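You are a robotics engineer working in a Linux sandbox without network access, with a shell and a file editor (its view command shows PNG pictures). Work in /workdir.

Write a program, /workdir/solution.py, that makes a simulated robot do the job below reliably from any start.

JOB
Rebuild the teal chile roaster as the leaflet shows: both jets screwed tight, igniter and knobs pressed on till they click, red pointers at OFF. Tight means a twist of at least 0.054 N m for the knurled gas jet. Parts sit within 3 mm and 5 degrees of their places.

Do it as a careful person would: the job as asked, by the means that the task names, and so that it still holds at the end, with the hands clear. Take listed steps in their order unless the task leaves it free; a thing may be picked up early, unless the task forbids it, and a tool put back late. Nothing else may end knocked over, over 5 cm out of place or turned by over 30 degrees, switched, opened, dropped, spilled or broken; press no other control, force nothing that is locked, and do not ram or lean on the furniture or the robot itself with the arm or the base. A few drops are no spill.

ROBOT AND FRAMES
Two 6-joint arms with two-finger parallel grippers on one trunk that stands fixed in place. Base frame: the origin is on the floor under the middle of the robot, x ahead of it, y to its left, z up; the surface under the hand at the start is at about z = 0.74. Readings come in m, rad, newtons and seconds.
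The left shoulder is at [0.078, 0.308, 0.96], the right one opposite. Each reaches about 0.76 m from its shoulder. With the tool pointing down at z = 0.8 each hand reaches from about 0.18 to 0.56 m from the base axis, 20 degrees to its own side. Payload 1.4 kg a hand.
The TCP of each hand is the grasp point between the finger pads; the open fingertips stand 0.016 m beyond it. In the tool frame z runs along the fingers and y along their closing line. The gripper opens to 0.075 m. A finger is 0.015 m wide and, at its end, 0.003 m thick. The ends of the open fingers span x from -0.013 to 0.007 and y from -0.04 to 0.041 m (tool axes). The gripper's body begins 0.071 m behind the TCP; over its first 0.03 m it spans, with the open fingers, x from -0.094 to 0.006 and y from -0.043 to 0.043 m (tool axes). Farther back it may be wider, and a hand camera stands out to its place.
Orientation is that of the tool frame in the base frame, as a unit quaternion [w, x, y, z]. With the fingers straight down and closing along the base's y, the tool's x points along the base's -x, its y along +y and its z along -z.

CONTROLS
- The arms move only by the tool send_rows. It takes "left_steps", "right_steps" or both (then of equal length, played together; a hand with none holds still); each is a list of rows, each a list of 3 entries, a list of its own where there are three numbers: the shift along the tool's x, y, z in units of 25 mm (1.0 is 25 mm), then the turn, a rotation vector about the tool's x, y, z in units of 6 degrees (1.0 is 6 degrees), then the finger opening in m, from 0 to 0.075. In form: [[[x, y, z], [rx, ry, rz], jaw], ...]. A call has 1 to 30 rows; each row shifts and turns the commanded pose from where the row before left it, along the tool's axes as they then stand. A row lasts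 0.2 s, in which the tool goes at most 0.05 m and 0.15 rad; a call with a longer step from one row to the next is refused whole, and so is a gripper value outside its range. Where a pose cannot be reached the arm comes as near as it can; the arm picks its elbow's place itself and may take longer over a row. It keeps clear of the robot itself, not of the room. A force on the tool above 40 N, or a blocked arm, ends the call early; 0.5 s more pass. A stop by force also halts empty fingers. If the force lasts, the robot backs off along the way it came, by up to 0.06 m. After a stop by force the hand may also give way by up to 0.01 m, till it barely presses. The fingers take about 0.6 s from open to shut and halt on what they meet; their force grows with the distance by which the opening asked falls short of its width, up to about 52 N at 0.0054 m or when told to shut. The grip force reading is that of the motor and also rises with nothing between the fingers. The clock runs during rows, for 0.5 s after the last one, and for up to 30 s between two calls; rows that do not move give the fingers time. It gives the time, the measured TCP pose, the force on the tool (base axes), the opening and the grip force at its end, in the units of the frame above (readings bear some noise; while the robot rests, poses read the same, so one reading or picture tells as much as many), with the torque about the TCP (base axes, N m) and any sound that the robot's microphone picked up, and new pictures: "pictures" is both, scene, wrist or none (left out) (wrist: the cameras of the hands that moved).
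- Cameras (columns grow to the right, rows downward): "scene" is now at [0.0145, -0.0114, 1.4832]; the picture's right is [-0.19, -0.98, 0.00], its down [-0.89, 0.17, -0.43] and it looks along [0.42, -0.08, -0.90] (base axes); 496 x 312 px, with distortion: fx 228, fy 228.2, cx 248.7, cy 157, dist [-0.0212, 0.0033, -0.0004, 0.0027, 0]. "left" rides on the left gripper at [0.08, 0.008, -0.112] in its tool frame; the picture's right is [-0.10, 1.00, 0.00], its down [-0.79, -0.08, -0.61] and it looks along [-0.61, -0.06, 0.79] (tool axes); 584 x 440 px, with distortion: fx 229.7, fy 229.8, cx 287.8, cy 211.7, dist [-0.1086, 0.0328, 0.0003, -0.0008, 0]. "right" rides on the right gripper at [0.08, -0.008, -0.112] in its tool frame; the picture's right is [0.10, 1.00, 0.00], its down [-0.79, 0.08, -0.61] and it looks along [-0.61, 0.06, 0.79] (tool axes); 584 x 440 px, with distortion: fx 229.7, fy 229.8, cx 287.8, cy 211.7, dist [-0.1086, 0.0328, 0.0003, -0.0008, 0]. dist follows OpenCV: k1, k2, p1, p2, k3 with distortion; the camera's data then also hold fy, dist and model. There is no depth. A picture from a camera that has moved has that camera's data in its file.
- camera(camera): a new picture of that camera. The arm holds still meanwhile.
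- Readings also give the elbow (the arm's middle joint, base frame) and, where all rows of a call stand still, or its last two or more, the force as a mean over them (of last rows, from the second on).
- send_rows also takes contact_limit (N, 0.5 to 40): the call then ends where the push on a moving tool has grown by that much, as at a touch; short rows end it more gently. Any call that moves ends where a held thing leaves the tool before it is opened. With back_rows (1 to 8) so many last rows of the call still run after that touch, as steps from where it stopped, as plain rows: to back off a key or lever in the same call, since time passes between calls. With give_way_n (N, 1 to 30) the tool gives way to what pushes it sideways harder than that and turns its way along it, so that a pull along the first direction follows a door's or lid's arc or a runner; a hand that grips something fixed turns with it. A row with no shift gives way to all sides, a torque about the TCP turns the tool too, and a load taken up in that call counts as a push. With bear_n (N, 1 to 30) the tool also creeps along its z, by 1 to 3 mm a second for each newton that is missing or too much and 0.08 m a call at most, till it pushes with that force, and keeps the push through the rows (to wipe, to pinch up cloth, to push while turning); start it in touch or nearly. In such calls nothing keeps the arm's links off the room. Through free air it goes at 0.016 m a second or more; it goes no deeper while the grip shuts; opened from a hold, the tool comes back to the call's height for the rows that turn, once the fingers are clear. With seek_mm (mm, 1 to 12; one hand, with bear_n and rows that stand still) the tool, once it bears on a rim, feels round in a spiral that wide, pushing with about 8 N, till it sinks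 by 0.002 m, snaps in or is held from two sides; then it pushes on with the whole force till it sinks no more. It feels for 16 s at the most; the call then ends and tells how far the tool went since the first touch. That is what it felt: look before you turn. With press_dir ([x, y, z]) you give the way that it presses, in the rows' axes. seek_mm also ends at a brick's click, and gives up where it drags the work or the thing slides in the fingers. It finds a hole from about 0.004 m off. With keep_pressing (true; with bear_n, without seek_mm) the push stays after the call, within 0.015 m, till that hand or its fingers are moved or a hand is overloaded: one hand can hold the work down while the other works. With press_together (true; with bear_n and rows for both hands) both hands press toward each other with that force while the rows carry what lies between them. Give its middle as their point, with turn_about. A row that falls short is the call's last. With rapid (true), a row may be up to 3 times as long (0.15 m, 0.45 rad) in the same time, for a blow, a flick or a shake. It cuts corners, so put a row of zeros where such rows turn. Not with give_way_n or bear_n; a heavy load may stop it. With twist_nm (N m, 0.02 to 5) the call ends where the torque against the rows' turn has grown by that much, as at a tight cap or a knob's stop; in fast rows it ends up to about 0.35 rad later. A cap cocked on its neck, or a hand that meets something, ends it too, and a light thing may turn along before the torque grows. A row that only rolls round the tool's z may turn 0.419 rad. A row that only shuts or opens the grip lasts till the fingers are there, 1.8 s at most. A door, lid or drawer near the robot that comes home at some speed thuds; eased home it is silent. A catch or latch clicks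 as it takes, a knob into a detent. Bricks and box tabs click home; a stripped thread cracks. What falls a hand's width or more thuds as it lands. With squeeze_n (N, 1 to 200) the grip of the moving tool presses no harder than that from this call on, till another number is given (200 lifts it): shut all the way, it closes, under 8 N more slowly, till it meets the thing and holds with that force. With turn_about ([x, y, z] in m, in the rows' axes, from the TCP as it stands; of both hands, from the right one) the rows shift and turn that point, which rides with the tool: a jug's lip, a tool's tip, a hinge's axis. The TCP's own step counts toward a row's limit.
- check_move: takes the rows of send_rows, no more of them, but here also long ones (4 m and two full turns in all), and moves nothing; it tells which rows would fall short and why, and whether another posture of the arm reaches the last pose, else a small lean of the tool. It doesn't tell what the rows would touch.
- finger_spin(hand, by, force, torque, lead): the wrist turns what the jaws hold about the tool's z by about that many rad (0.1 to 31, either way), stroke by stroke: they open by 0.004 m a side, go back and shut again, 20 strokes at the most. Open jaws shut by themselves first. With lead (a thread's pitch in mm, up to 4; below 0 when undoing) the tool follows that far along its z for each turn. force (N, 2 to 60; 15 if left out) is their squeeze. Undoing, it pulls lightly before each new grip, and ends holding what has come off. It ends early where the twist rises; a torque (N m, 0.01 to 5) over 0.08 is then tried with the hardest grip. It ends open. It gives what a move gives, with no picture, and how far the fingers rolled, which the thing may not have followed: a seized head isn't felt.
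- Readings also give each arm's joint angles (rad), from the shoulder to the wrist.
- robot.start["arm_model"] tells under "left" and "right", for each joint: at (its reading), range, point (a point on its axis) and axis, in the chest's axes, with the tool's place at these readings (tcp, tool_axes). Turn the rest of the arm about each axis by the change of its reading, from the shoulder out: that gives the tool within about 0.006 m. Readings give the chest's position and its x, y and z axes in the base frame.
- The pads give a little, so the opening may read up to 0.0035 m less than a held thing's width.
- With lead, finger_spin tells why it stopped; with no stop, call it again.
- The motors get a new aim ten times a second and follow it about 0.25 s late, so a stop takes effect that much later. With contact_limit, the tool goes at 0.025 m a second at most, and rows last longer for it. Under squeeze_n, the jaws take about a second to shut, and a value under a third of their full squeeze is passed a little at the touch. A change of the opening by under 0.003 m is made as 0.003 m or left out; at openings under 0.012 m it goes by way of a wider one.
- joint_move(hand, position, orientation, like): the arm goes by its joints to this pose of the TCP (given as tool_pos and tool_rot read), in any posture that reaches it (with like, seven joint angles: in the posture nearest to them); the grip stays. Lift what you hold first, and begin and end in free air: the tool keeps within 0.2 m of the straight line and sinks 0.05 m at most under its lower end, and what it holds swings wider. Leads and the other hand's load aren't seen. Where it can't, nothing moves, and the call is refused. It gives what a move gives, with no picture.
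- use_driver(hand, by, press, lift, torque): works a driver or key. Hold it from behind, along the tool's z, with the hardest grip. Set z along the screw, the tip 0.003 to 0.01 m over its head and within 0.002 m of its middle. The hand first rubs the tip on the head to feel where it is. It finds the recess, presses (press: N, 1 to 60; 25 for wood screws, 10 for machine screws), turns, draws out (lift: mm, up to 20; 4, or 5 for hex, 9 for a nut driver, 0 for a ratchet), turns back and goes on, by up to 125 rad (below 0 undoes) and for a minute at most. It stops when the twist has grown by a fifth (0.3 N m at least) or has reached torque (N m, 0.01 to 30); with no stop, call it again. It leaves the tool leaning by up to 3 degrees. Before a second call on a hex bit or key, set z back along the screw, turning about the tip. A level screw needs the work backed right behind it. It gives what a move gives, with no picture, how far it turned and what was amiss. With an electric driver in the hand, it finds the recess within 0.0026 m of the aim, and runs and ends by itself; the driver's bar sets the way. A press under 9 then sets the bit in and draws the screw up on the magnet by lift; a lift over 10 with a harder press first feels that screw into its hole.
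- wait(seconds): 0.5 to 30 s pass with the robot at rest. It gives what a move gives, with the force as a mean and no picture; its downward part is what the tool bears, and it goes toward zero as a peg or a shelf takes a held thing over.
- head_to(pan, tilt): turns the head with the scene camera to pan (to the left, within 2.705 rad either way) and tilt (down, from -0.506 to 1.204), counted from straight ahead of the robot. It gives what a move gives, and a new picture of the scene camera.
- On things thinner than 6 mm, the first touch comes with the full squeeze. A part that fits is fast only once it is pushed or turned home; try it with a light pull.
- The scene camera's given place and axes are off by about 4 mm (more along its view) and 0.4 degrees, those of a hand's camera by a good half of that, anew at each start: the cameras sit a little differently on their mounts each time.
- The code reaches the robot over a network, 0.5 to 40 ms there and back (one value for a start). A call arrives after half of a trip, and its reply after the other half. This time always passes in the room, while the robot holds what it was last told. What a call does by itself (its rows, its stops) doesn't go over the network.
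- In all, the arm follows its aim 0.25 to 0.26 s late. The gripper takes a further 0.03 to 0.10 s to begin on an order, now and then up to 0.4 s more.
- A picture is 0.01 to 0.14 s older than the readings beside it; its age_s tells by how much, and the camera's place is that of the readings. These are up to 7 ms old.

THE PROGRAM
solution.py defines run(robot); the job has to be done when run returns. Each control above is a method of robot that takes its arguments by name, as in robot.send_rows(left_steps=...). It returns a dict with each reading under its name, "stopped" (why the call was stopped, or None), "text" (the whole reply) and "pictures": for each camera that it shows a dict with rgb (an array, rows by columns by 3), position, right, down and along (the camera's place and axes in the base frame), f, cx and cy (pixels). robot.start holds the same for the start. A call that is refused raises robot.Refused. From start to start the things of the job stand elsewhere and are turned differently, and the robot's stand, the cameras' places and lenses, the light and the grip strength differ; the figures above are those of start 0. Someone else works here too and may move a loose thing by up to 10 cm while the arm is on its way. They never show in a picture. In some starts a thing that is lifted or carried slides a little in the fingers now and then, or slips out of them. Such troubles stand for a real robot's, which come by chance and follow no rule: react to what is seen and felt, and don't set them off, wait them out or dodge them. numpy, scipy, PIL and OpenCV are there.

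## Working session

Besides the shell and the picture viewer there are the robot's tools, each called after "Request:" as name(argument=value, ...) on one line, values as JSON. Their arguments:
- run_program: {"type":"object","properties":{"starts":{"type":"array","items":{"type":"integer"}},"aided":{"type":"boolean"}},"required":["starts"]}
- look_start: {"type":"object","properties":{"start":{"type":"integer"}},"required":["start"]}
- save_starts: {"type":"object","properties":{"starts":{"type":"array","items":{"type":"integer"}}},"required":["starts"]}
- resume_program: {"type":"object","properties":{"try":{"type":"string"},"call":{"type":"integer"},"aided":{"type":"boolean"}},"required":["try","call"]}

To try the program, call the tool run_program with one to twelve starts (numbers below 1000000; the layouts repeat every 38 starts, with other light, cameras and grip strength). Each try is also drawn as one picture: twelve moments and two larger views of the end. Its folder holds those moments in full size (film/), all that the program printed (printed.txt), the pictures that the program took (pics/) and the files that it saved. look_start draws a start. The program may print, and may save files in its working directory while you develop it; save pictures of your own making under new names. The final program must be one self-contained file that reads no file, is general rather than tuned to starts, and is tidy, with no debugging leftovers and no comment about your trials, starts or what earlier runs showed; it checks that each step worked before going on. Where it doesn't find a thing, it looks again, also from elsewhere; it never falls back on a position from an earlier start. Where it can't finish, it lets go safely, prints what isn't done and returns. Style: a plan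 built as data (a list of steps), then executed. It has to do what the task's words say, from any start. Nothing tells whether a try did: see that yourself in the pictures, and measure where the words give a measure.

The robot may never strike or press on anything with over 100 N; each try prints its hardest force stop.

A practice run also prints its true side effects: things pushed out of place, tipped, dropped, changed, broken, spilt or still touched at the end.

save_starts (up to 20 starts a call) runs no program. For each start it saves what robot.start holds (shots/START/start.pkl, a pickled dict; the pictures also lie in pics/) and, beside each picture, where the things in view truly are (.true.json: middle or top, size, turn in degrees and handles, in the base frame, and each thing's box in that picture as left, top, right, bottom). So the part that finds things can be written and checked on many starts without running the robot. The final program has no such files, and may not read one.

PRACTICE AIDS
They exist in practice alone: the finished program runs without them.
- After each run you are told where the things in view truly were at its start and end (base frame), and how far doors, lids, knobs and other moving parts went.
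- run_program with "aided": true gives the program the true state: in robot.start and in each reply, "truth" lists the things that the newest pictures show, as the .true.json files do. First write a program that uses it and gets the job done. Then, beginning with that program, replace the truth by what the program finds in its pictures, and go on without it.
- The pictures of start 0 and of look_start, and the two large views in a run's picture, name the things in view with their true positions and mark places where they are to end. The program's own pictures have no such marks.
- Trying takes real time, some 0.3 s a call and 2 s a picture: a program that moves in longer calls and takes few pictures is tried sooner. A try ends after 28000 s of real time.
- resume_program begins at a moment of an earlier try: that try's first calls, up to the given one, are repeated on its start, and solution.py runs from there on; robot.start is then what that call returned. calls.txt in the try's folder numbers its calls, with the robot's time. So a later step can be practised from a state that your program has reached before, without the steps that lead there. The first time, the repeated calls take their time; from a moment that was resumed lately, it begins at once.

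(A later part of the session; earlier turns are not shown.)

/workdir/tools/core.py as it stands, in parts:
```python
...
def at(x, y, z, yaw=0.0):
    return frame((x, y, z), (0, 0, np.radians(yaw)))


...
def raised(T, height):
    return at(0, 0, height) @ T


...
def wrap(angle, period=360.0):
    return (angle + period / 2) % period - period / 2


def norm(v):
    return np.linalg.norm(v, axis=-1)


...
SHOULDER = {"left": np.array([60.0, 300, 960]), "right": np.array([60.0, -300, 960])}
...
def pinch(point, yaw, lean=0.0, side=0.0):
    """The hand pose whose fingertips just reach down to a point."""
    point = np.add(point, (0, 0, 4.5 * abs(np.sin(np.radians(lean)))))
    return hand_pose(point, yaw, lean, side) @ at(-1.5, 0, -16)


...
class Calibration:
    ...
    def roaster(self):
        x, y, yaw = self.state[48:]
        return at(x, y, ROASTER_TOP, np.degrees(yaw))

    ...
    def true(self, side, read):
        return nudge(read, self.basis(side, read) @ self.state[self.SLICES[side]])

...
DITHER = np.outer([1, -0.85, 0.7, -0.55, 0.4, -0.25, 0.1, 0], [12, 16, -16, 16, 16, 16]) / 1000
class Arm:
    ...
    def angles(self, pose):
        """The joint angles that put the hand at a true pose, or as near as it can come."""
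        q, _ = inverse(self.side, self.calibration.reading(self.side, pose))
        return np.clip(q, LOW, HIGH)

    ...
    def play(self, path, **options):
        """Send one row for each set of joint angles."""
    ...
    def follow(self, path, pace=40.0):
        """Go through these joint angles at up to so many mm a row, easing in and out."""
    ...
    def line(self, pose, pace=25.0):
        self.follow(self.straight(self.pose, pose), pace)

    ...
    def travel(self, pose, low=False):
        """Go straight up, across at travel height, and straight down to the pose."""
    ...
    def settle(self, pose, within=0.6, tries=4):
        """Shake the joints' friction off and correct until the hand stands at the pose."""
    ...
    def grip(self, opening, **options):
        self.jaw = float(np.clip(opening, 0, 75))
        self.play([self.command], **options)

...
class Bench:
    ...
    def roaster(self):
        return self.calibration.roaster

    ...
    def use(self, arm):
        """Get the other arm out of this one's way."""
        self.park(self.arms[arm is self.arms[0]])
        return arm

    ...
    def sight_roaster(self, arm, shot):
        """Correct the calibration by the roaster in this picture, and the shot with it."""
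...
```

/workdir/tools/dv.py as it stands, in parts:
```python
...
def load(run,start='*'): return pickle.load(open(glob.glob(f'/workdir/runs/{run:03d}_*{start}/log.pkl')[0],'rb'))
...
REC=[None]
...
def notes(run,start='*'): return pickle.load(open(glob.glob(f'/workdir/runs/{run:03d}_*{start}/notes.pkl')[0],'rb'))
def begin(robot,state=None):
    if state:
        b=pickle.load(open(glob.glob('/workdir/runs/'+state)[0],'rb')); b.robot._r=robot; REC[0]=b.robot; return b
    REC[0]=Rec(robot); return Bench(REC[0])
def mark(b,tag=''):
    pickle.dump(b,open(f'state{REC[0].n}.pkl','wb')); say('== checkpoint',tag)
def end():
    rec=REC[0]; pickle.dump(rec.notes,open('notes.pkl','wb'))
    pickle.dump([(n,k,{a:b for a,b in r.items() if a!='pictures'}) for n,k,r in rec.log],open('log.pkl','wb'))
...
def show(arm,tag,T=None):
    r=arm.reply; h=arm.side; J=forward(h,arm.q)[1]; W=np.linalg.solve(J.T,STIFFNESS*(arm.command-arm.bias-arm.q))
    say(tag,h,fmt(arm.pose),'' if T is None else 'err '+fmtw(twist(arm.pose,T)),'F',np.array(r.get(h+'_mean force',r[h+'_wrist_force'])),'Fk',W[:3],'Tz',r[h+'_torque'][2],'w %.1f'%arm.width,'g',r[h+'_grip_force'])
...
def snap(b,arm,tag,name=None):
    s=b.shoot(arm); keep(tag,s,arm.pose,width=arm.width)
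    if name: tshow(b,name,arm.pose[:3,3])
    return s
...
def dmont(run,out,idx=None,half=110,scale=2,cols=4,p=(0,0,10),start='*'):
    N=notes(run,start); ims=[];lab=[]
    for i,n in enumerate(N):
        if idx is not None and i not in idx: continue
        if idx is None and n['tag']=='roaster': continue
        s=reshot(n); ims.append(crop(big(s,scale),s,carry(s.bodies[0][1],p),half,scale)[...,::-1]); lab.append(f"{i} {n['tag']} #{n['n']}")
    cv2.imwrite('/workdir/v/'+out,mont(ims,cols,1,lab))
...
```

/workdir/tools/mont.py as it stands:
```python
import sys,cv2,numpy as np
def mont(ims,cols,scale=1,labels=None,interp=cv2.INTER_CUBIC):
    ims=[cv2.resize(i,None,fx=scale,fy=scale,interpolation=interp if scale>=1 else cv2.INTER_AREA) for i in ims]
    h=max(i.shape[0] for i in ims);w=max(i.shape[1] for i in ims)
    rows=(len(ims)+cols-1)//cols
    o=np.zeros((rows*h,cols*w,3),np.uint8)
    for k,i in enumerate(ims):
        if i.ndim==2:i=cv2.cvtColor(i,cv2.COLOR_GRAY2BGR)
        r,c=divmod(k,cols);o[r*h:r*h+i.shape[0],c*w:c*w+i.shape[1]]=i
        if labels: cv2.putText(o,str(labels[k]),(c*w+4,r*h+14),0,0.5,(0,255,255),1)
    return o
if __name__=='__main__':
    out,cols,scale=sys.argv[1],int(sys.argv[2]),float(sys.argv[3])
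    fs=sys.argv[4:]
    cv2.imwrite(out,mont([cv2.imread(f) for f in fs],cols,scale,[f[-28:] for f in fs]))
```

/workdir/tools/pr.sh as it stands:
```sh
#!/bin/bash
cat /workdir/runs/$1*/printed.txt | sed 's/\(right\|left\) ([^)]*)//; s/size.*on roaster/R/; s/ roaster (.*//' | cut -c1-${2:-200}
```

View /workdir/v/a.png

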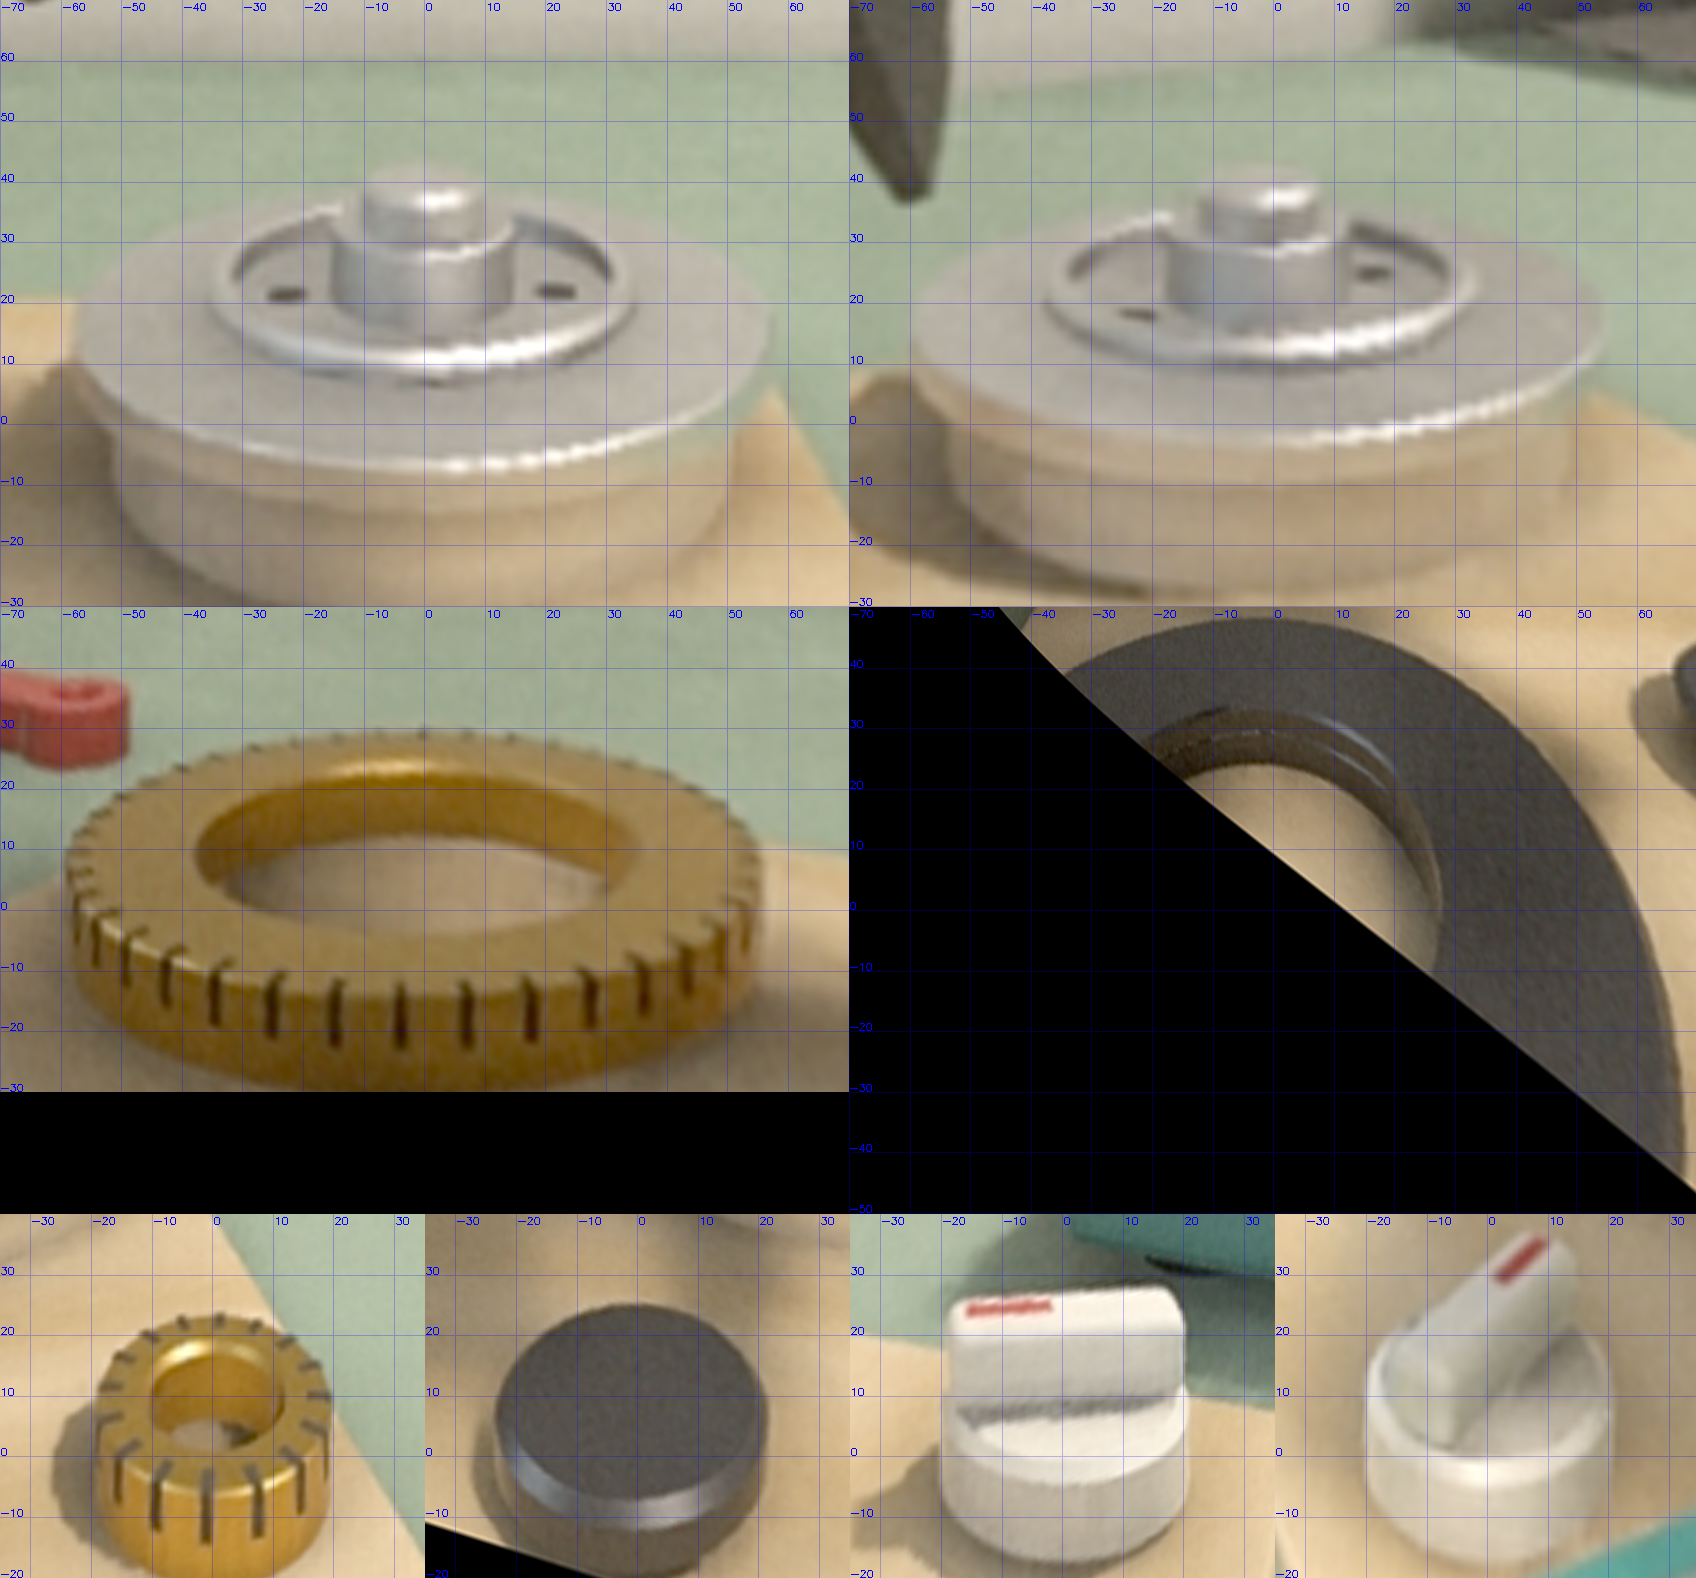

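View /workdir/v/b.png

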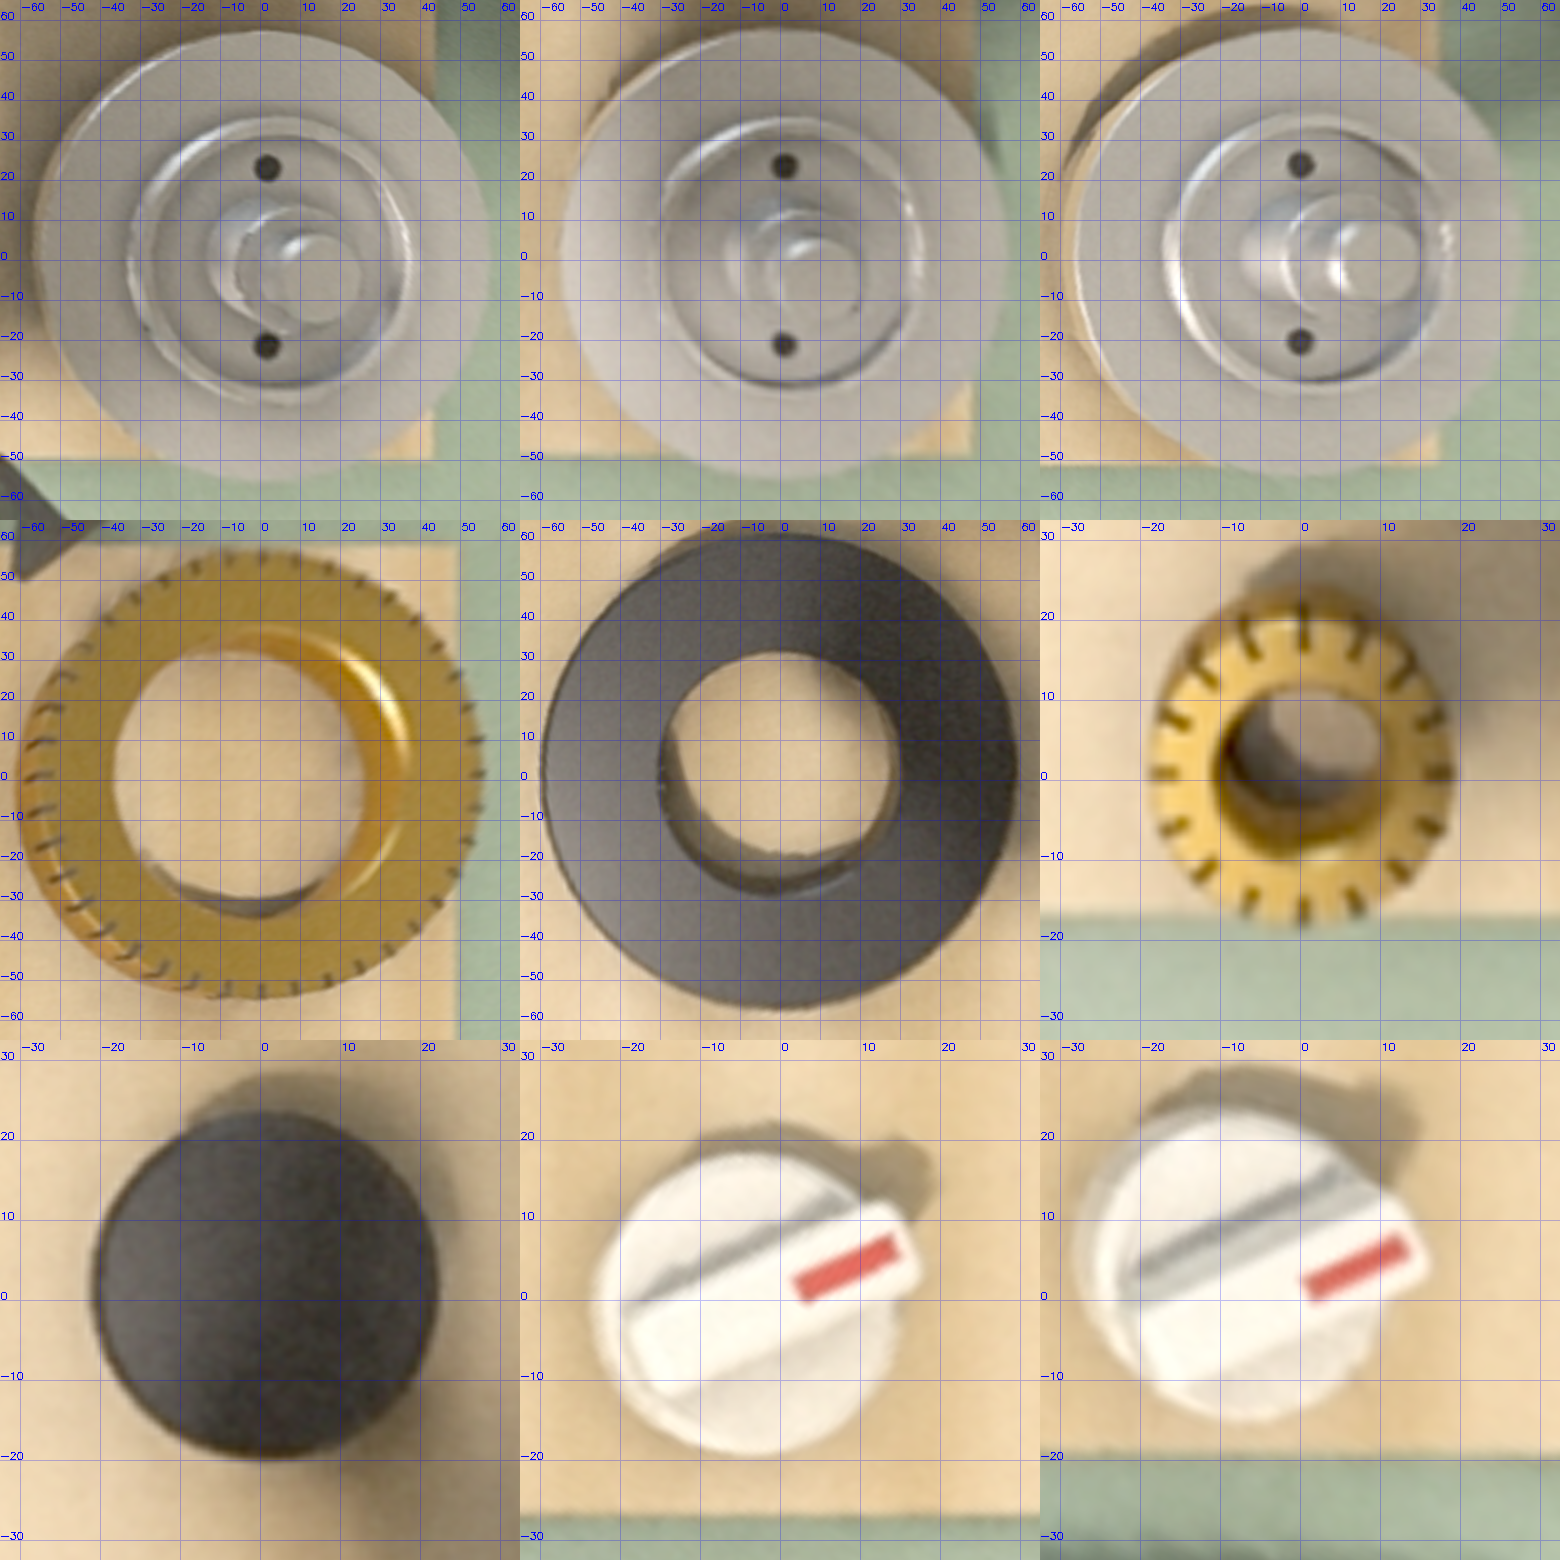

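```bash
cd /workdir; cat >> tools/dv.py <<'E'
def layout(s):
    import json
    out={}
    for f in sorted(glob.glob(f'/workdir/shots/{s}/pics/*.true.json')):
        d=json.load(open(f)); d=d if isinstance(d,list) else d['things']
        for t in d: out[(t['name'],tuple(t['centre']))]=t
    return list(out.values())
E
python - <<'E'
import sys; sys.path.insert(0,'tools')
from dv import *
for s in range(38):
    T=layout(s); o=f'{s:2d} '
    for name in('chile roaster','burner body','large flame ring','large flame cover','small flame ring','small flame cover','gas knob','spark igniter'):
        for t in T:
            if t['name']==name:
                c=1000*np.array(t['centre']); sh=SHOULDER['right' if 'ign' in name else 'left']
                if name=='chile roaster': o+='y%4d%s '%(c[1],'R' if t['yaw']>0 else ' '); continue
                o+='|%s %3d,%4d r%3d z%d%s%s'%(name.split()[0][0]+name.split()[-1][0],c[0],c[1],norm((c-sh)[:2]),1000*t['foot_top_z'][0]-700,' t%d'%t['tilt'] if t['tilt'] else '',' y%d'%(wrap(t['yaw']+90)) if name in('burner body','gas knob') else '')
    print(o)
E
```

```text
 0 y -53  |bb 678, 186 r628 z46 y92|lr 697, 317 r637 z46|lc 548, 315 r488 z46|sr 569, 148 r531 z46|sc 402, 229 r349 z40|gk 450, 147 r418 z39 t14 y92|gk 479, 203 r430 z46 y-80|si 495,-285 r435 z53
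 1 y   1  |bb 763, 207 r709 z39 t7 y-1|lr 718, 360 r660 z46|lc 548, 365 r492 z46|sr 600, 181 r552 z46|sc 401, 355 r345 z40|gk 524, 190 r476 z46 y-61|gk 495, 259 r436 z46 y-35|si 443,-264 r384 z40 t90
 2 y   0  |bb 647, 221 r592 z46 y0|lr 647, 367 r590 z46|lc 498, 365 r442 z46|sr 530, 183 r484 z46|sc 530, 255 r472 z46|gk 445, 187 r401 z46 y25|gk 397, 273 r338 z39 t12 y17|si 450,-225 r397 z53
 3 y-110  |bb 647, 121 r613 z46 y0|lr 679, 264 r620 z46|lc 498, 265 r439 z46|sr 530,  83 r517 z46|sc 504, 156 r466 z46|gk 431,  78 r432 z46 y160|gk 353, 195 r311 z40 y159|si 392,-345 r335 z40 t90
 4 y -14  |bb 647, 221 r592 z46 y0|lr 709, 357 r651 z46|lc 498, 365 r442 z46|sr 356, 309 r296 z40|sc 520, 246 r463 z46|gk 415, 187 r372 z46 y-110|gk 381, 250 r324 z40 y99|si 445,-235 r390 z53
 5 y  -4  |bb 723, 238 r665 z46 y-2|lr 697, 367 r640 z46|lc 548, 365 r492 z46|sr 389, 274 r330 z40|sc 615, 211 r562 z46|gk 495, 187 r449 z46 y25|gk 495, 259 r436 z46 y-35|si 495,-235 r439 z53
 6 y  -6  |bb 720, 212 r665 z38 t6 y-106|lr 647, 367 r590 z46|lc 498, 365 r442 z46|sr 385, 387 r336 z40|sc 489, 259 r430 z46|gk 521, 198 r472 z46 y97|gk 382, 281 r322 z40 y-146
 7 y  60  |bb 697, 271 r637 z46 y0|lr 697, 417 r647 z46|lc 499, 435 r459 z46|sr 580, 233 r524 z46|sc 580, 305 r520 z46|gk 432, 249 r375 z40 y82|gk 440, 324 r380 z39 t8 y140|si 505,-171 r463 z53
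 8 y  50  |bb 731, 264 r671 z46 y-19|lr 697, 417 r647 z46|lc 548, 415 r501 z46|sr 580, 233 r524 z46|sc 580, 305 r520 z46|gk 495, 237 r439 z46 y25|gk 445, 302 r385 z38 t12 y65|si 495,-185 r449 z53
 9 y  -2R |bb 647, 221 r592 z46 y0|lr 647, 367 r590 z46|lc 498, 365 r442 z46|sr 530, 183 r484 z46|sc 530, 255 r472 z46|gk 445, 187 r401 z46 y25|gk 445, 259 r387 z46 y-35|si 389,-239 r334 z39 t90
10 y -11  |bb 685, 221 r629 z46 y-163|lr 647, 367 r590 z46|lc 498, 365 r442 z46|sr 556, 175 r511 z46|sc 530, 255 r472 z46|gk 425, 178 r384 z46 y102|gk 396, 258 r338 z38 t12 y51|si 500,-247 r443 z40 t90
11 y -13  |bb 647, 221 r592 z46 y0|lr 630, 349 r572 z46|lc 454, 371 r400 z46|sr 530, 183 r484 z46|sc 546, 245 r489 z46|gk 469, 174 r427 z46 y-43|gk 477, 260 r418 z46 y-88|si 389,-229 r336 z39 t90
12 y -50  |bb 714, 180 r664 z39 t7 y86|lr 647, 317 r587 z46|lc 498, 315 r438 z46|sr 530, 133 r498 z46|sc 530, 205 r479 z46|gk 400, 128 r381 z37 t15 y-143|gk 445, 209 r395 z46 y-35|si 497,-293 r437 z40 t90
13 y  -4  |bb 654, 219 r599 z46 y1|lr 651, 365 r594 z46|lc 503, 360 r447 z46|sr 536, 231 r480 z46|sc 341, 360 r287 z40|gk 403, 180 r363 z39 t11 y-77|gk 452, 253 r394 z46 y-34|si 392,-227 r339 z40 t90
14 y   0  |bb 647, 221 r592 z46 y0|lr 689, 362 r632 z46|lc 498, 365 r442 z46|sr 380, 174 r343 z40|sc 530, 263 r471 z46|gk 462, 177 r420 z46 y-71|gk 402, 294 r342 z39 t16 y-179|si 445,-235 r390 z53
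15 y -15  |bb 647, 221 r592 z46 y0|lr 686, 365 r629 z46|lc 498, 365 r442 z46|sr 543, 254 r485 z46|sc 373, 318 r313 z40|gk 416, 196 r370 z46 y-131|gk 471, 267 r412 z46 y79|si 445,-235 r390 z53
16 y   3  |bb 702, 218 r647 z46 y-87|lr 647, 367 r590 z46|lc 498, 365 r442 z46|sr 550, 236 r494 z46|sc 363, 289 r303 z40|gk 492, 178 r448 z46 y4|gk 445, 259 r387 z46 y-35|si 446,-226 r393 z53
17 y  50  |bb 714, 255 r655 z38 t7 y-10|lr 696, 403 r644 z46|lc 498, 415 r452 z46|sr 510, 231 r455 z46|sc 530, 305 r470 z46|gk 382, 245 r326 z40 y37|gk 339, 350 r283 z40 y-68|si 390,-222 r339 z40 t90
18 y-100  |bb 656, 112 r624 z46 y71|lr 719, 258 r660 z39 t5|lc 470, 260 r411 z46|sr 530,  83 r517 z46|sc 526, 144 r491 z46|gk 445,  87 r439 z46 y25|gk 379, 141 r356 z40 y29|si 389,-318 r329 z39 t90
19 y  56  |bb 697, 271 r637 z46 y0|lr 713, 413 r662 z46|lc 548, 415 r501 z46|sr 580, 233 r524 z46|sc 580, 305 r520 z46|gk 477, 231 r422 z46 y150|gk 466, 314 r406 z46 y65|si 501,-175 r458 z53
20 y  60  |bb 709, 268 r649 z46 y0|lr 755, 410 r703 z46|lc 559, 411 r511 z46|sr 592, 230 r536 z46|sc 529, 303 r469 z46|gk 507, 233 r451 z46 y25|gk 410, 396 r362 z40 y88|si 440,-174 r400 z40 t90
21 y -68  |bb 647, 171 r601 z46 y0|lr 647, 317 r587 z46|lc 498, 315 r438 z46|sr 530, 133 r498 z46|sc 351, 311 r291 z40|gk 398, 136 r375 z39 t13 y169|gk 395, 203 r348 z39 t11 y-20
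22 y -53  |bb 734, 174 r685 z46 y-8|lr 697, 317 r637 z46|lc 464, 328 r404 z46|sr 433, 203 r385 z40|sc 587, 257 r528 z46|gk 478, 140 r447 z46 y62|gk 599, 188 r550 z46 y99|si 495,-285 r435 z53
23 y-107R |bb 699, 112 r666 z46 y0|lr 699, 258 r640 z46|lc 550, 256 r491 z46|sr 582,  74 r568 z46|sc 556, 136 r522 z46|gk 468, 106 r451 z46 y-45|gk 389, 183 r349 z40 y-133|si 435,-371 r381 z40 t90
24 y-101  |bb 647, 121 r613 z46 y0|lr 647, 267 r587 z46|lc 498, 265 r439 z46|sr 342, 259 r284 z40|sc 530, 155 r491 z46|gk 485,  78 r479 z46 y21|gk 445, 159 r410 z46 y-35|si 400,-307 r340 z40 t90
25 y  94  |bb 707, 326 r647 z46 y-94|lr 680, 459 r640 z46|lc 401, 472 r381 z35 t8|sr 536, 327 r476 z46|sc 519, 496 r499 z46|gk 414, 292 r354 z46 y-153|gk 445, 359 r389 z46 y-35|si 390,-124 r374 z40 t90
26 y 103  |bb 697, 321 r637 z46 y0|lr 697, 467 r658 z46|lc 548, 465 r515 z46|sr 580, 283 r520 z46|sc 580, 355 r522 z46|gk 448, 285 r388 z38 t13 y157|gk 404, 391 r355 z40 y-22|si 441,-159 r406 z40 t90
27 y  47  |bb 647, 271 r587 z46 y0|lr 647, 417 r598 z46|lc 498, 415 r452 z46|sc 530, 305 r470 z46|gk 445, 237 r390 z46 y25|gk 445, 309 r385 z46 y-35|si 504,-165 r464 z40 t90
28 y  -5  |bb 719, 224 r663 z38 t6 y-104|lr 647, 367 r590 z46|lc 498, 365 r442 z46|sr 536, 265 r477 z46|sc 377, 357 r322 z40|gk 494, 180 r450 z46 y-66|gk 417, 256 r359 z46 y11|si 447,-234 r392 z53
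29 y  -2  |bb 647, 221 r592 z46 y0|lr 647, 367 r590 z46|lc 498, 365 r442 z46|sr 530, 183 r484 z46|sc 343, 345 r286 z40|gk 445, 187 r401 z46 y25|gk 483, 254 r425 z46 y152|si 497,-229 r442 z40 t90
30 y  -1  |bb 647, 221 r592 z46 y0|lr 647, 367 r590 z46|lc 498, 365 r442 z46|sr 530, 183 r484 z46|sc 530, 255 r472 z46|gk 445, 187 r401 z46 y25|gk 347, 296 r287 z40 y165|si 445,-235 r390 z53
31 y   0  |bb 647, 221 r592 z46 y0|lr 647, 367 r590 z46|lc 498, 365 r442 z46|sr 378, 204 r332 z40|sc 530, 255 r472 z46|gk 445, 187 r401 z46 y25|gk 445, 259 r387 z46 y-35|si 398,-252 r341 z40 t90
32 y  50  |bb 657, 265 r598 z46 y115|lr 700, 423 r651 z46|lc 498, 415 r452 z46|sr 391, 395 r344 z40 t10|sc 515, 288 r455 z46|gk 390, 254 r333 z40 y-152|gk 353, 321 r293 z40 y13|si 497,-199 r448 z40 t90
33 y  13R |bb 647, 221 r592 z46 y0|lr 698, 366 r641 z46|lc 538, 367 r482 z46|sr 530, 183 r484 z46|sc 530, 255 r472 z46|gk 445, 187 r401 z46 y25|gk 435, 271 r376 z46 y-2|si 500,-230 r445 z40 t90
34 y -52  |bb 697, 171 r649 z46 y0|lr 697, 317 r637 z46|lc 548, 315 r488 z46|sr 571, 136 r536 z46|sc 580, 205 r528 z46|gk 445, 177 r404 z39 t11 y16|gk 424, 254 r366 z40 y112
35 y -57  |bb 766, 170 r717 z37 t7 y-54|lr 697, 317 r637 z46|lc 548, 315 r488 z46|sr 598, 128 r564 z46|sc 392, 236 r338 z40|gk 495, 137 r464 z46 y25|gk 523, 216 r470 z46 y56
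36 y   1  |bb 660, 214 r606 z46 y1|lr 657, 360 r600 z46|lc 508, 356 r451 z46|sr 355, 309 r295 z40|sc 542, 246 r485 z46|gk 473, 183 r429 z46 y60|gk 382, 218 r332 z40 y61
37 y   0  |bb 681, 211 r627 z46 y161|lr 647, 367 r590 z46|lc 498, 365 r442 z46|sr 360, 324 r300 z40|sc 530, 255 r472 z46|gk 386, 177 r348 z40 y-105|gk 445, 259 r387 z46 y-35|si 447,-231 r393 z53
```

```bash
cd /workdir; cat >> tools/dv.py <<'E'
def xpick(b,arm,name,W,opening,sq=40,up=25):
    arm.jaw=opening; b.use(arm).travel(raised(W,up)); arm.settle(raised(W,up),tries=1); snap(b,arm,'above')
    arm.line(W); arm.settle(W,within=1,tries=2); show(arm,'at',W)
    arm.grip(0,squeeze_n=sq); show(arm,'gripped',W); snap(b,arm,'gripped',name)
    arm.line(raised(W,40)); arm.settle(raised(W,40),tries=1); arm.play([arm.command]*3); show(arm,'lifted',raised(W,40)); snap(b,arm,'lifted',name)
def xput(b,arm,name,P,hover,offsets,depth=-3):
    """P(z,d) hand pose"""
    arm.travel(P(hover+10,(0,0))); arm.settle(P(hover+10,(0,0)),tries=2); b.sight_roaster(arm,snap(b,arm,'over',name))
    for d in offsets:
        arm.line(P(hover,d)); arm.settle(P(hover,d),tries=2); snap(b,arm,'hover',name)
        for z in np.linspace(hover,depth,4)[1:]: arm.play(arm.angles(P(z,d))+arm.bias+0.6*DITHER)
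        show(arm,f'down {d}',P(0,(0,0))); snap(b,arm,f'down{d}',name)
def xrelease(b,arm,name,opening):
    T=arm.pose; arm.follow([arm.angles(T)+arm.bias],20); arm.grip(opening); arm.line(raised(T,30)); snap(b,arm,'released',name); mark(b,name)
E
cat > solution.py <<'E'
import sys; sys.path.insert(0,'/workdir/tools')
from dv import *
def run(robot):
    b=begin(robot,'023*/state388.pkl'); L,R=b.arms; rb=REC[0]
    try:
        name='burner body'; X=at(647,222,746); G=pinch((3,0,26),-8,28)
        xpick(b,L,name,X@G,50,200)
        xput(b,L,name,lambda z,d:b.roaster@at(*d,z)@G,20,[(5,0),(0,3.5),(2,0),(0,0)]); xrelease(b,L,name,50)
        name='large flame ring'; X=at(647,368,746,7); G=pinch((5,-46,1),0,28)
        xpick(b,L,name,X@G,40,200)
        xput(b,L,name,lambda z,d:b.roaster@at(*d,24+z,-40)@G,9,[(4,0),(0,2.5),(0,0)]); xrelease(b,L,name,32)
        name='large flame cover'; X=at(498,366,746,8); G=pinch((0,-45,2),0,0)
        xpick(b,L,name,X@G,48,200)
        xput(b,L,name,lambda z,d:b.roaster@at(*d,32+z,-40)@G,16,[(4,0),(0,2.5),(0,0)]); xrelease(b,L,name,38)
    finally: end()
E
```

```text
(no output)
```

Request:
resume_program(try="023_start2", call=388, aided=true)

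```text
start 2: the program ran to its end; ended at 860 s after 136 calls; force stops 0; side effects: none; picture: runs/024_start2/film.png
truly, at the start (base frame, m): chile roaster middle [0.573, 0.0, 0.779], turned -90.0 degrees; burner body middle [0.647, 0.221, 0.767], turned -90.0 degrees; large flame ring middle [0.647, 0.367, 0.753], turned -90.0 degrees; large flame cover middle [0.498, 0.365, 0.752], turned -90.0 degrees; small flame ring middle [0.53, 0.183, 0.753], turned -90.0 degrees; small flame cover middle [0.53, 0.255, 0.753], turned -90.0 degrees; pan support middle [0.47, -0.274, 0.784], turned -179.0 degrees; pan support middle [0.471, -0.314, 0.784], turned -179.0 degrees; pan support middle [0.472, -0.354, 0.784], turned -179.0 degrees; pan support middle [0.472, -0.394, 0.784], turned -179.0 degrees; roasting screen middle [0.622, -0.3, 0.758], turned -90.0 degrees; knurled gas jet middle [0.427, -0.175, 0.77], turned -89.0 degrees; knurled gas jet middle [0.473, -0.174, 0.77], turned -89.0 degrees; spark igniter middle [0.45, -0.225, 0.769], turned -89.0 degrees; gas knob middle [0.445, 0.187, 0.76], turned -65.0 degrees; gas knob middle [0.397, 0.273, 0.758], turned -73.0 degrees
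truly, at the end (base frame, m): chile roaster middle [0.329, 0.0, 0.779], turned -94.0 degrees; burner body middle [0.352, -0.002, 0.822], turned -92.0 degrees; large flame ring middle [0.353, -0.002, 0.831], turned -146.0 degrees; large flame cover middle [0.354, -0.003, 0.838], turned -151.0 degrees; small flame ring middle [0.53, 0.183, 0.753], turned -90.0 degrees; pan support middle [0.47, -0.274, 0.784], turned -179.0 degrees; pan support middle [0.471, -0.314, 0.784], turned -179.0 degrees; pan support middle [0.472, -0.354, 0.784], turned -179.0 degrees; pan support middle [0.472, -0.394, 0.784], turned -179.0 degrees; roasting screen middle [0.622, -0.3, 0.758], turned -90.0 degrees; spark igniter middle [0.277, 0.004, 0.817], turned -66.0 degrees; gas knob middle [0.445, 0.187, 0.76], turned -65.0 degrees; parts stand middle [0.451, -0.285, 0.751], turned -89.0 degrees; burner board middle [0.56, 0.295, 0.743], turned -90.0 degrees
d left (504.4 320.4 797.3 | yaw 104.8 tilt 0.6) err (-1.4 -1.2 -6.7 | -0.5 0.3 0.0) F [-1.1  0.  -2.5] Fk [0.5 0.  0.5] Tz 0.04 w 30.2 g 56.0
#494 t817    truth large flame cover [503. 363. 781.] yaw -99.0 tilt 1 z [0.773, 0.789] size [0.12, 0.12, 0.012] | on roaster [125.3 374.3 -19. ] roaster (351.9 -1.6 800.0 | yaw -4.0 tilt 0.0)
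#498 t826    truth large flame cover [356.  -6. 859.] yaw -151.0 tilt 1 z [0.851, 0.866] size [0.12, 0.12, 0.012] | on roaster [ 4.4 -4.1 59. ] roaster (351.9 -1.6 800.0 | yaw -4.0 tilt 0.0)
#498 t826 roaster (350.3 -1.5 802.1 | yaw -3.9 tilt 0.2) score 0.39 n 306 (-1.4 -0.2 2.1 | 0.2 -0.1 0.1)
#501 t829    truth large flame cover [358.  -7. 850.] yaw -151.0 tilt 1 z [0.842, 0.857] size [0.12, 0.12, 0.012] | on roaster [ 6.4 -5.  50. ] roaster (351.9 -1.6 800.0 | yaw -4.0 tilt 0.0)
#504 t836 down (4, 0) left (328.6 -34.7 859.0 | yaw 36.4 tilt 1.2) err (7.1 0.0 9.0 | -0.1 -1.1 0.1) F [-0.9 -0.3  1.4] Fk [-5.9  6.7 -6.2] Tz -0.01 w 30.2 g 55.7
#505 t836    truth large flame cover [361.  -6. 844.] yaw -151.0 tilt 1 z [0.836, 0.852] size [0.12, 0.12, 0.012] | on roaster [ 9.3 -3.8 44. ] roaster (351.9 -1.6 800.0 | yaw -4.0 tilt 0.0)
#509 t841    truth large flame cover [355.  -3. 851.] yaw -151.0 tilt 1 z [0.843, 0.858] size [0.12, 0.12, 0.012] | on roaster [ 3.1 -1.2 51. ] roaster (351.9 -1.6 800.0 | yaw -4.0 tilt 0.0)
#512 t848 down (0, 2.5) left (321.6 -31.0 854.1 | yaw 133.4 tilt 0.1) err (0.1 3.7 4.1 | 0.1 -0.1 0.2) F [ 1.5 -1.4  1.2] Fk [-2.6  2.8 -3.4] Tz 0.01 w 30.2 g 55.0
#513 t848    truth large flame cover [354.  -2. 838.] yaw -151.0 tilt 1 z [0.831, 0.845] size [0.12, 0.12, 0.012] | on roaster [ 2.1 -0.3 38. ] roaster (351.9 -1.6 800.0 | yaw -4.0 tilt 0.0)
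#516 t851    truth large flame cover [355.  -7. 850.] yaw -151.0 tilt 1 z [0.843, 0.857] size [0.12, 0.12, 0.012] | on roaster [ 3.4 -5.2 50. ] roaster (351.9 -1.6 800.0 | yaw -4.0 tilt 0.0)
#519 t857 down (0, 0) left (321.1 -32.0 853.3 | yaw 116.3 tilt 0.5) err (-0.4 2.7 3.3 | 0.3 -0.4 0.1) F [-2.   1.9  0.5] Fk [ 7.2 -8.5 -0.1] Tz 0.02 w 30.2 g 55.2
#520 t857    truth large flame cover [354.  -3. 838.] yaw -151.0 tilt 0 z [0.831, 0.844] size [0.12, 0.12, 0.012] | on roaster [ 2.1 -1.2 38. ] roaster (351.9 -1.6 800.0 | yaw -4.0 tilt 0.0)
#524 t860    truth large flame cover [354.  -3. 838.] yaw -151.0 tilt 0 z [0.832, 0.844] size [0.12, 0.12, 0.012] | on roaster [ 2.1 -1.2 38. ] roaster (351.9 -1.6 800.0 | yaw -4.0 tilt 0.0)
#524 t860 == checkpoint large flame cover
```

```bash
cd /workdir; tools/pr.sh 024 150 | sed 's/Fk \[[^]]*\]//' | head -70; python - <<'E'
import sys; sys.path.insert(0,'tools')
from dv import *
N=notes(24); idx=[i for i,n in enumerate(N) if n['tag'] in('above','lifted','over','down(0, 0)','released')][:15]
dmont(24,'a.png',idx,half=140,scale=1.2,cols=5)
E
```

```text
#394 t673 at  err (0.1 0.5 0.9 | 0.1 -0.2 0.1) F [-2.5 -0.1  0.5]  Tz 0.0 w 50.1 g 0.1
#395 t674 gripped  err (0.1 -0.0 1.0 | 0.2 -0.2 0.1) F [ 2.6 -0.2 -0.2]  Tz 0.0 w 28.6 g 55.9
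#396 t674    truth burner body [647. 221. 768.] yaw -90.0 tilt 0 z [0.746, 0.789] R [278.8 242.6 -32. ]
#399 t679 lifted  err (-10.1 0.6 -13.1 | 0.3 2.1 -0.1) F [-1.6  0.2 -2.1]  Tz 0.04 w 28.6 g 55.9
#400 t679    truth burner body [635. 222. 790.] yaw -88.0 tilt 2 z [0.767, 0.813] R [266.8 242.8 -10. ]
#404 t687    truth burner body [353.  -3. 848.] yaw -92.0 tilt 1 z [0.825, 0.87] R [ 1.2 -1.3 48. ]
#404 t687
#408 t692    truth burner body [356.  -1. 838.] yaw -92.0 tilt 1 z [0.816, 0.861] R [ 4.   0.9 38. ]
#411 t699 down (5, 0)  err (9.6 -2.7 8.0 | -0.5 -1.2 -0.2) F [-2.2  3.   0.1]  Tz -0.08 w 28.6 g 56.0
#412 t699    truth burner body [362.  -4. 827.] yaw -92.0 tilt 6 z [0.799, 0.854] R [10.2 -1.7 27. ]
#416 t704    truth burner body [351.   1. 838.] yaw -92.0 tilt 7 z [0.809, 0.868] R [-1.1  2.5 38. ]
#419 t711 down (0, 3.5)  err (4.8 -0.4 6.9 | -1.0 -1.2 -0.2) F [-1.5  1.4  0.8]  Tz -0.01 w 28.6 g 56.2
#420 t711    truth burner body [357.  -2. 826.] yaw -92.0 tilt 5 z [0.799, 0.852] R [ 5.1 -0.  26. ]
#423 t714    truth burner body [353.  -1. 838.] yaw -92.0 tilt 6 z [0.809, 0.866] R [ 1.   0.7 38. ]
#426 t720 down (2, 0)  err (5.0 -1.9 7.1 | -0.3 -1.0 -0.1) F [-0.1  0.2  2. ]  Tz 0.01 w 28.6 g 56.0
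#427 t720    truth burner body [357.  -3. 826.] yaw -92.0 tilt 5 z [0.798, 0.853] R [ 5.1 -1.  26. ]
#430 t724    truth burner body [351.  -1. 838.] yaw -92.0 tilt 6 z [0.81, 0.867] R [-1.   0.5 38. ]
#433 t730 down (0, 0)  err (3.7 -1.1 6.8 | -0.4 -1.1 0.2) F [ 0.5 -1.5  2.6]  Tz 0.0 w 28.6 g 56.8
#434 t730    truth burner body [356.  -3. 825.] yaw -92.0 tilt 4 z [0.799, 0.852] R [ 4.1 -1.1 25. ]
#438 t734    truth burner body [352.  -2. 822.] yaw -92.0 tilt 0 z [0.8, 0.843] R [ 0.1 -0.4 22. ]
#438 t734 == checkpoint burner body
#444 t746 at  err (1.6 1.1 1.5 | -0.2 0.0 -0.1) F [-4.5  0.4 -0.4]  Tz 0.04 w 39.5 g 0.2
#445 t747 gripped  err (1.2 1.3 1.6 | -0.3 -0.0 0.1) F [ 1.6 -0.   0.1]  Tz 0.01 w 19.3 g 56.1
#446 t747    truth large flame ring [652. 368. 753.] yaw -96.0 tilt 0 z [0.746, 0.76] R [273.5 389.6 -47. ]
#449 t752 lifted  err (-17.9 -4.5 -28.9 | -1.0 4.4 -0.1) F [ 2.3 -0.1 -4. ]  Tz 0.0 w 19.3 g 56.3
#450 t752    truth large flame ring [631. 361. 761.] yaw -96.0 tilt 4 z [0.748, 0.773] R [253.1 381.2 -39. ]
#454 t760    truth large flame ring [353.  -7. 845.] yaw -146.0 tilt 4 z [0.834, 0.855] R [ 1.4 -5.3 45. ]
#454 t760
#458 t766    truth large flame ring [360.  -5. 839.] yaw -146.0 tilt 4 z [0.828, 0.85] R [ 8.3 -2.8 39. ]
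#461 t772 down (4, 0)  err (4.9 -0.6 9.1 | -0.2 -0.7 0.0) F [-1.1  1.5  2.2]  Tz 0.04 w 19.0 g 55.8
#462 t772    truth large flame ring [360.  -6. 839.] yaw -146.0 tilt 3 z [0.828, 0.849] R [ 8.3 -3.8 39. ]
#466 t778    truth large flame ring [353.  -1. 836.] yaw -146.0 tilt 2 z [0.826, 0.845] R [ 1.   0.7 36. ]
#469 t784 down (0, 2.5)  err (-1.5 3.6 4.6 | 0.1 0.2 0.2) F [-1.3 -0.5  1.6]  Tz 0.07 w 19.0 g 56.1
#470 t784    truth large flame ring [353.  -2. 833.] yaw -146.0 tilt 2 z [0.824, 0.843] R [ 1.1 -0.3 33. ]
#474 t790    truth large flame ring [355.  -3. 837.] yaw -146.0 tilt 2 z [0.827, 0.846] R [ 3.1 -1.2 37. ]
#477 t796 down (0, 0)  err (-2.2 2.4 4.3 | 0.2 0.1 0.1) F [-2.   3.7  0.4]  Tz 0.05 w 19.0 g 56.0
#478 t796    truth large flame ring [353.  -2. 833.] yaw -146.0 tilt 2 z [0.824, 0.842] R [ 1.1 -0.3 33. ]
#482 t800    truth large flame ring [353.  -2. 831.] yaw -146.0 tilt 0 z [0.824, 0.838] R [ 1.1 -0.3 31. ]
#482 t800 == checkpoint large flame ring
#488 t811 at  err (2.4 0.4 2.2 | 0.1 -0.4 0.0) F [ 1.9  0.4 -0.2]  Tz -0.01 w 47.9 g 0.0
#489 t813 gripped  err (-1.3 1.3 3.0 | 0.5 0.3 0.0) F [ 2.4 -0.1  0.4]  Tz 0.01 w 30.2 g 55.6
#490 t813    truth large flame cover [503. 367. 752.] yaw -99.0 tilt 0 z [0.746, 0.759] R [125.  378.2 -48. ]
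#493 t817 lifted  err (-1.4 -1.2 -6.7 | -0.5 0.3 0.0) F [-1.1  0.  -2.5]  Tz 0.04 w 30.2 g 56.0
#494 t817    truth large flame cover [503. 363. 781.] yaw -99.0 tilt 1 z [0.773, 0.789] R [125.3 374.3 -19. ]
#498 t826    truth large flame cover [356.  -6. 859.] yaw -151.0 tilt 1 z [0.851, 0.866] R [ 4.4 -4.1 59. ]
#498 t826
#501 t829    truth large flame cover [358.  -7. 850.] yaw -151.0 tilt 1 z [0.842, 0.857] R [ 6.4 -5.  50. ]
#504 t836 down (4, 0)  err (7.1 0.0 9.0 | -0.1 -1.1 0.1) F [-0.9 -0.3  1.4]  Tz -0.01 w 30.2 g 55.7
#505 t836    truth large flame cover [361.  -6. 844.] yaw -151.0 tilt 1 z [0.836, 0.852] R [ 9.3 -3.8 44. ]
#509 t841    truth large flame cover [355.  -3. 851.] yaw -151.0 tilt 1 z [0.843, 0.858] R [ 3.1 -1.2 51. ]
#512 t848 down (0, 2.5)  err (0.1 3.7 4.1 | 0.1 -0.1 0.2) F [ 1.5 -1.4  1.2]  Tz 0.01 w 30.2 g 55.0
#513 t848    truth large flame cover [354.  -2. 838.] yaw -151.0 tilt 1 z [0.831, 0.845] R [ 2.1 -0.3 38. ]
#516 t851    truth large flame cover [355.  -7. 850.] yaw -151.0 tilt 1 z [0.843, 0.857] R [ 3.4 -5.2 50. ]
#519 t857 down (0, 0)  err (-0.4 2.7 3.3 | 0.3 -0.4 0.1) F [-2.   1.9  0.5]  Tz 0.02 w 30.2 g 55.2
#520 t857    truth large flame cover [354.  -3. 838.] yaw -151.0 tilt 0 z [0.831, 0.844] R [ 2.1 -1.2 38. ]
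#524 t860    truth large flame cover [354.  -3. 838.] yaw -151.0 tilt 0 z [0.832, 0.844] R [ 2.1 -1.2 38. ]
#524 t860 == checkpoint large flame cover
```

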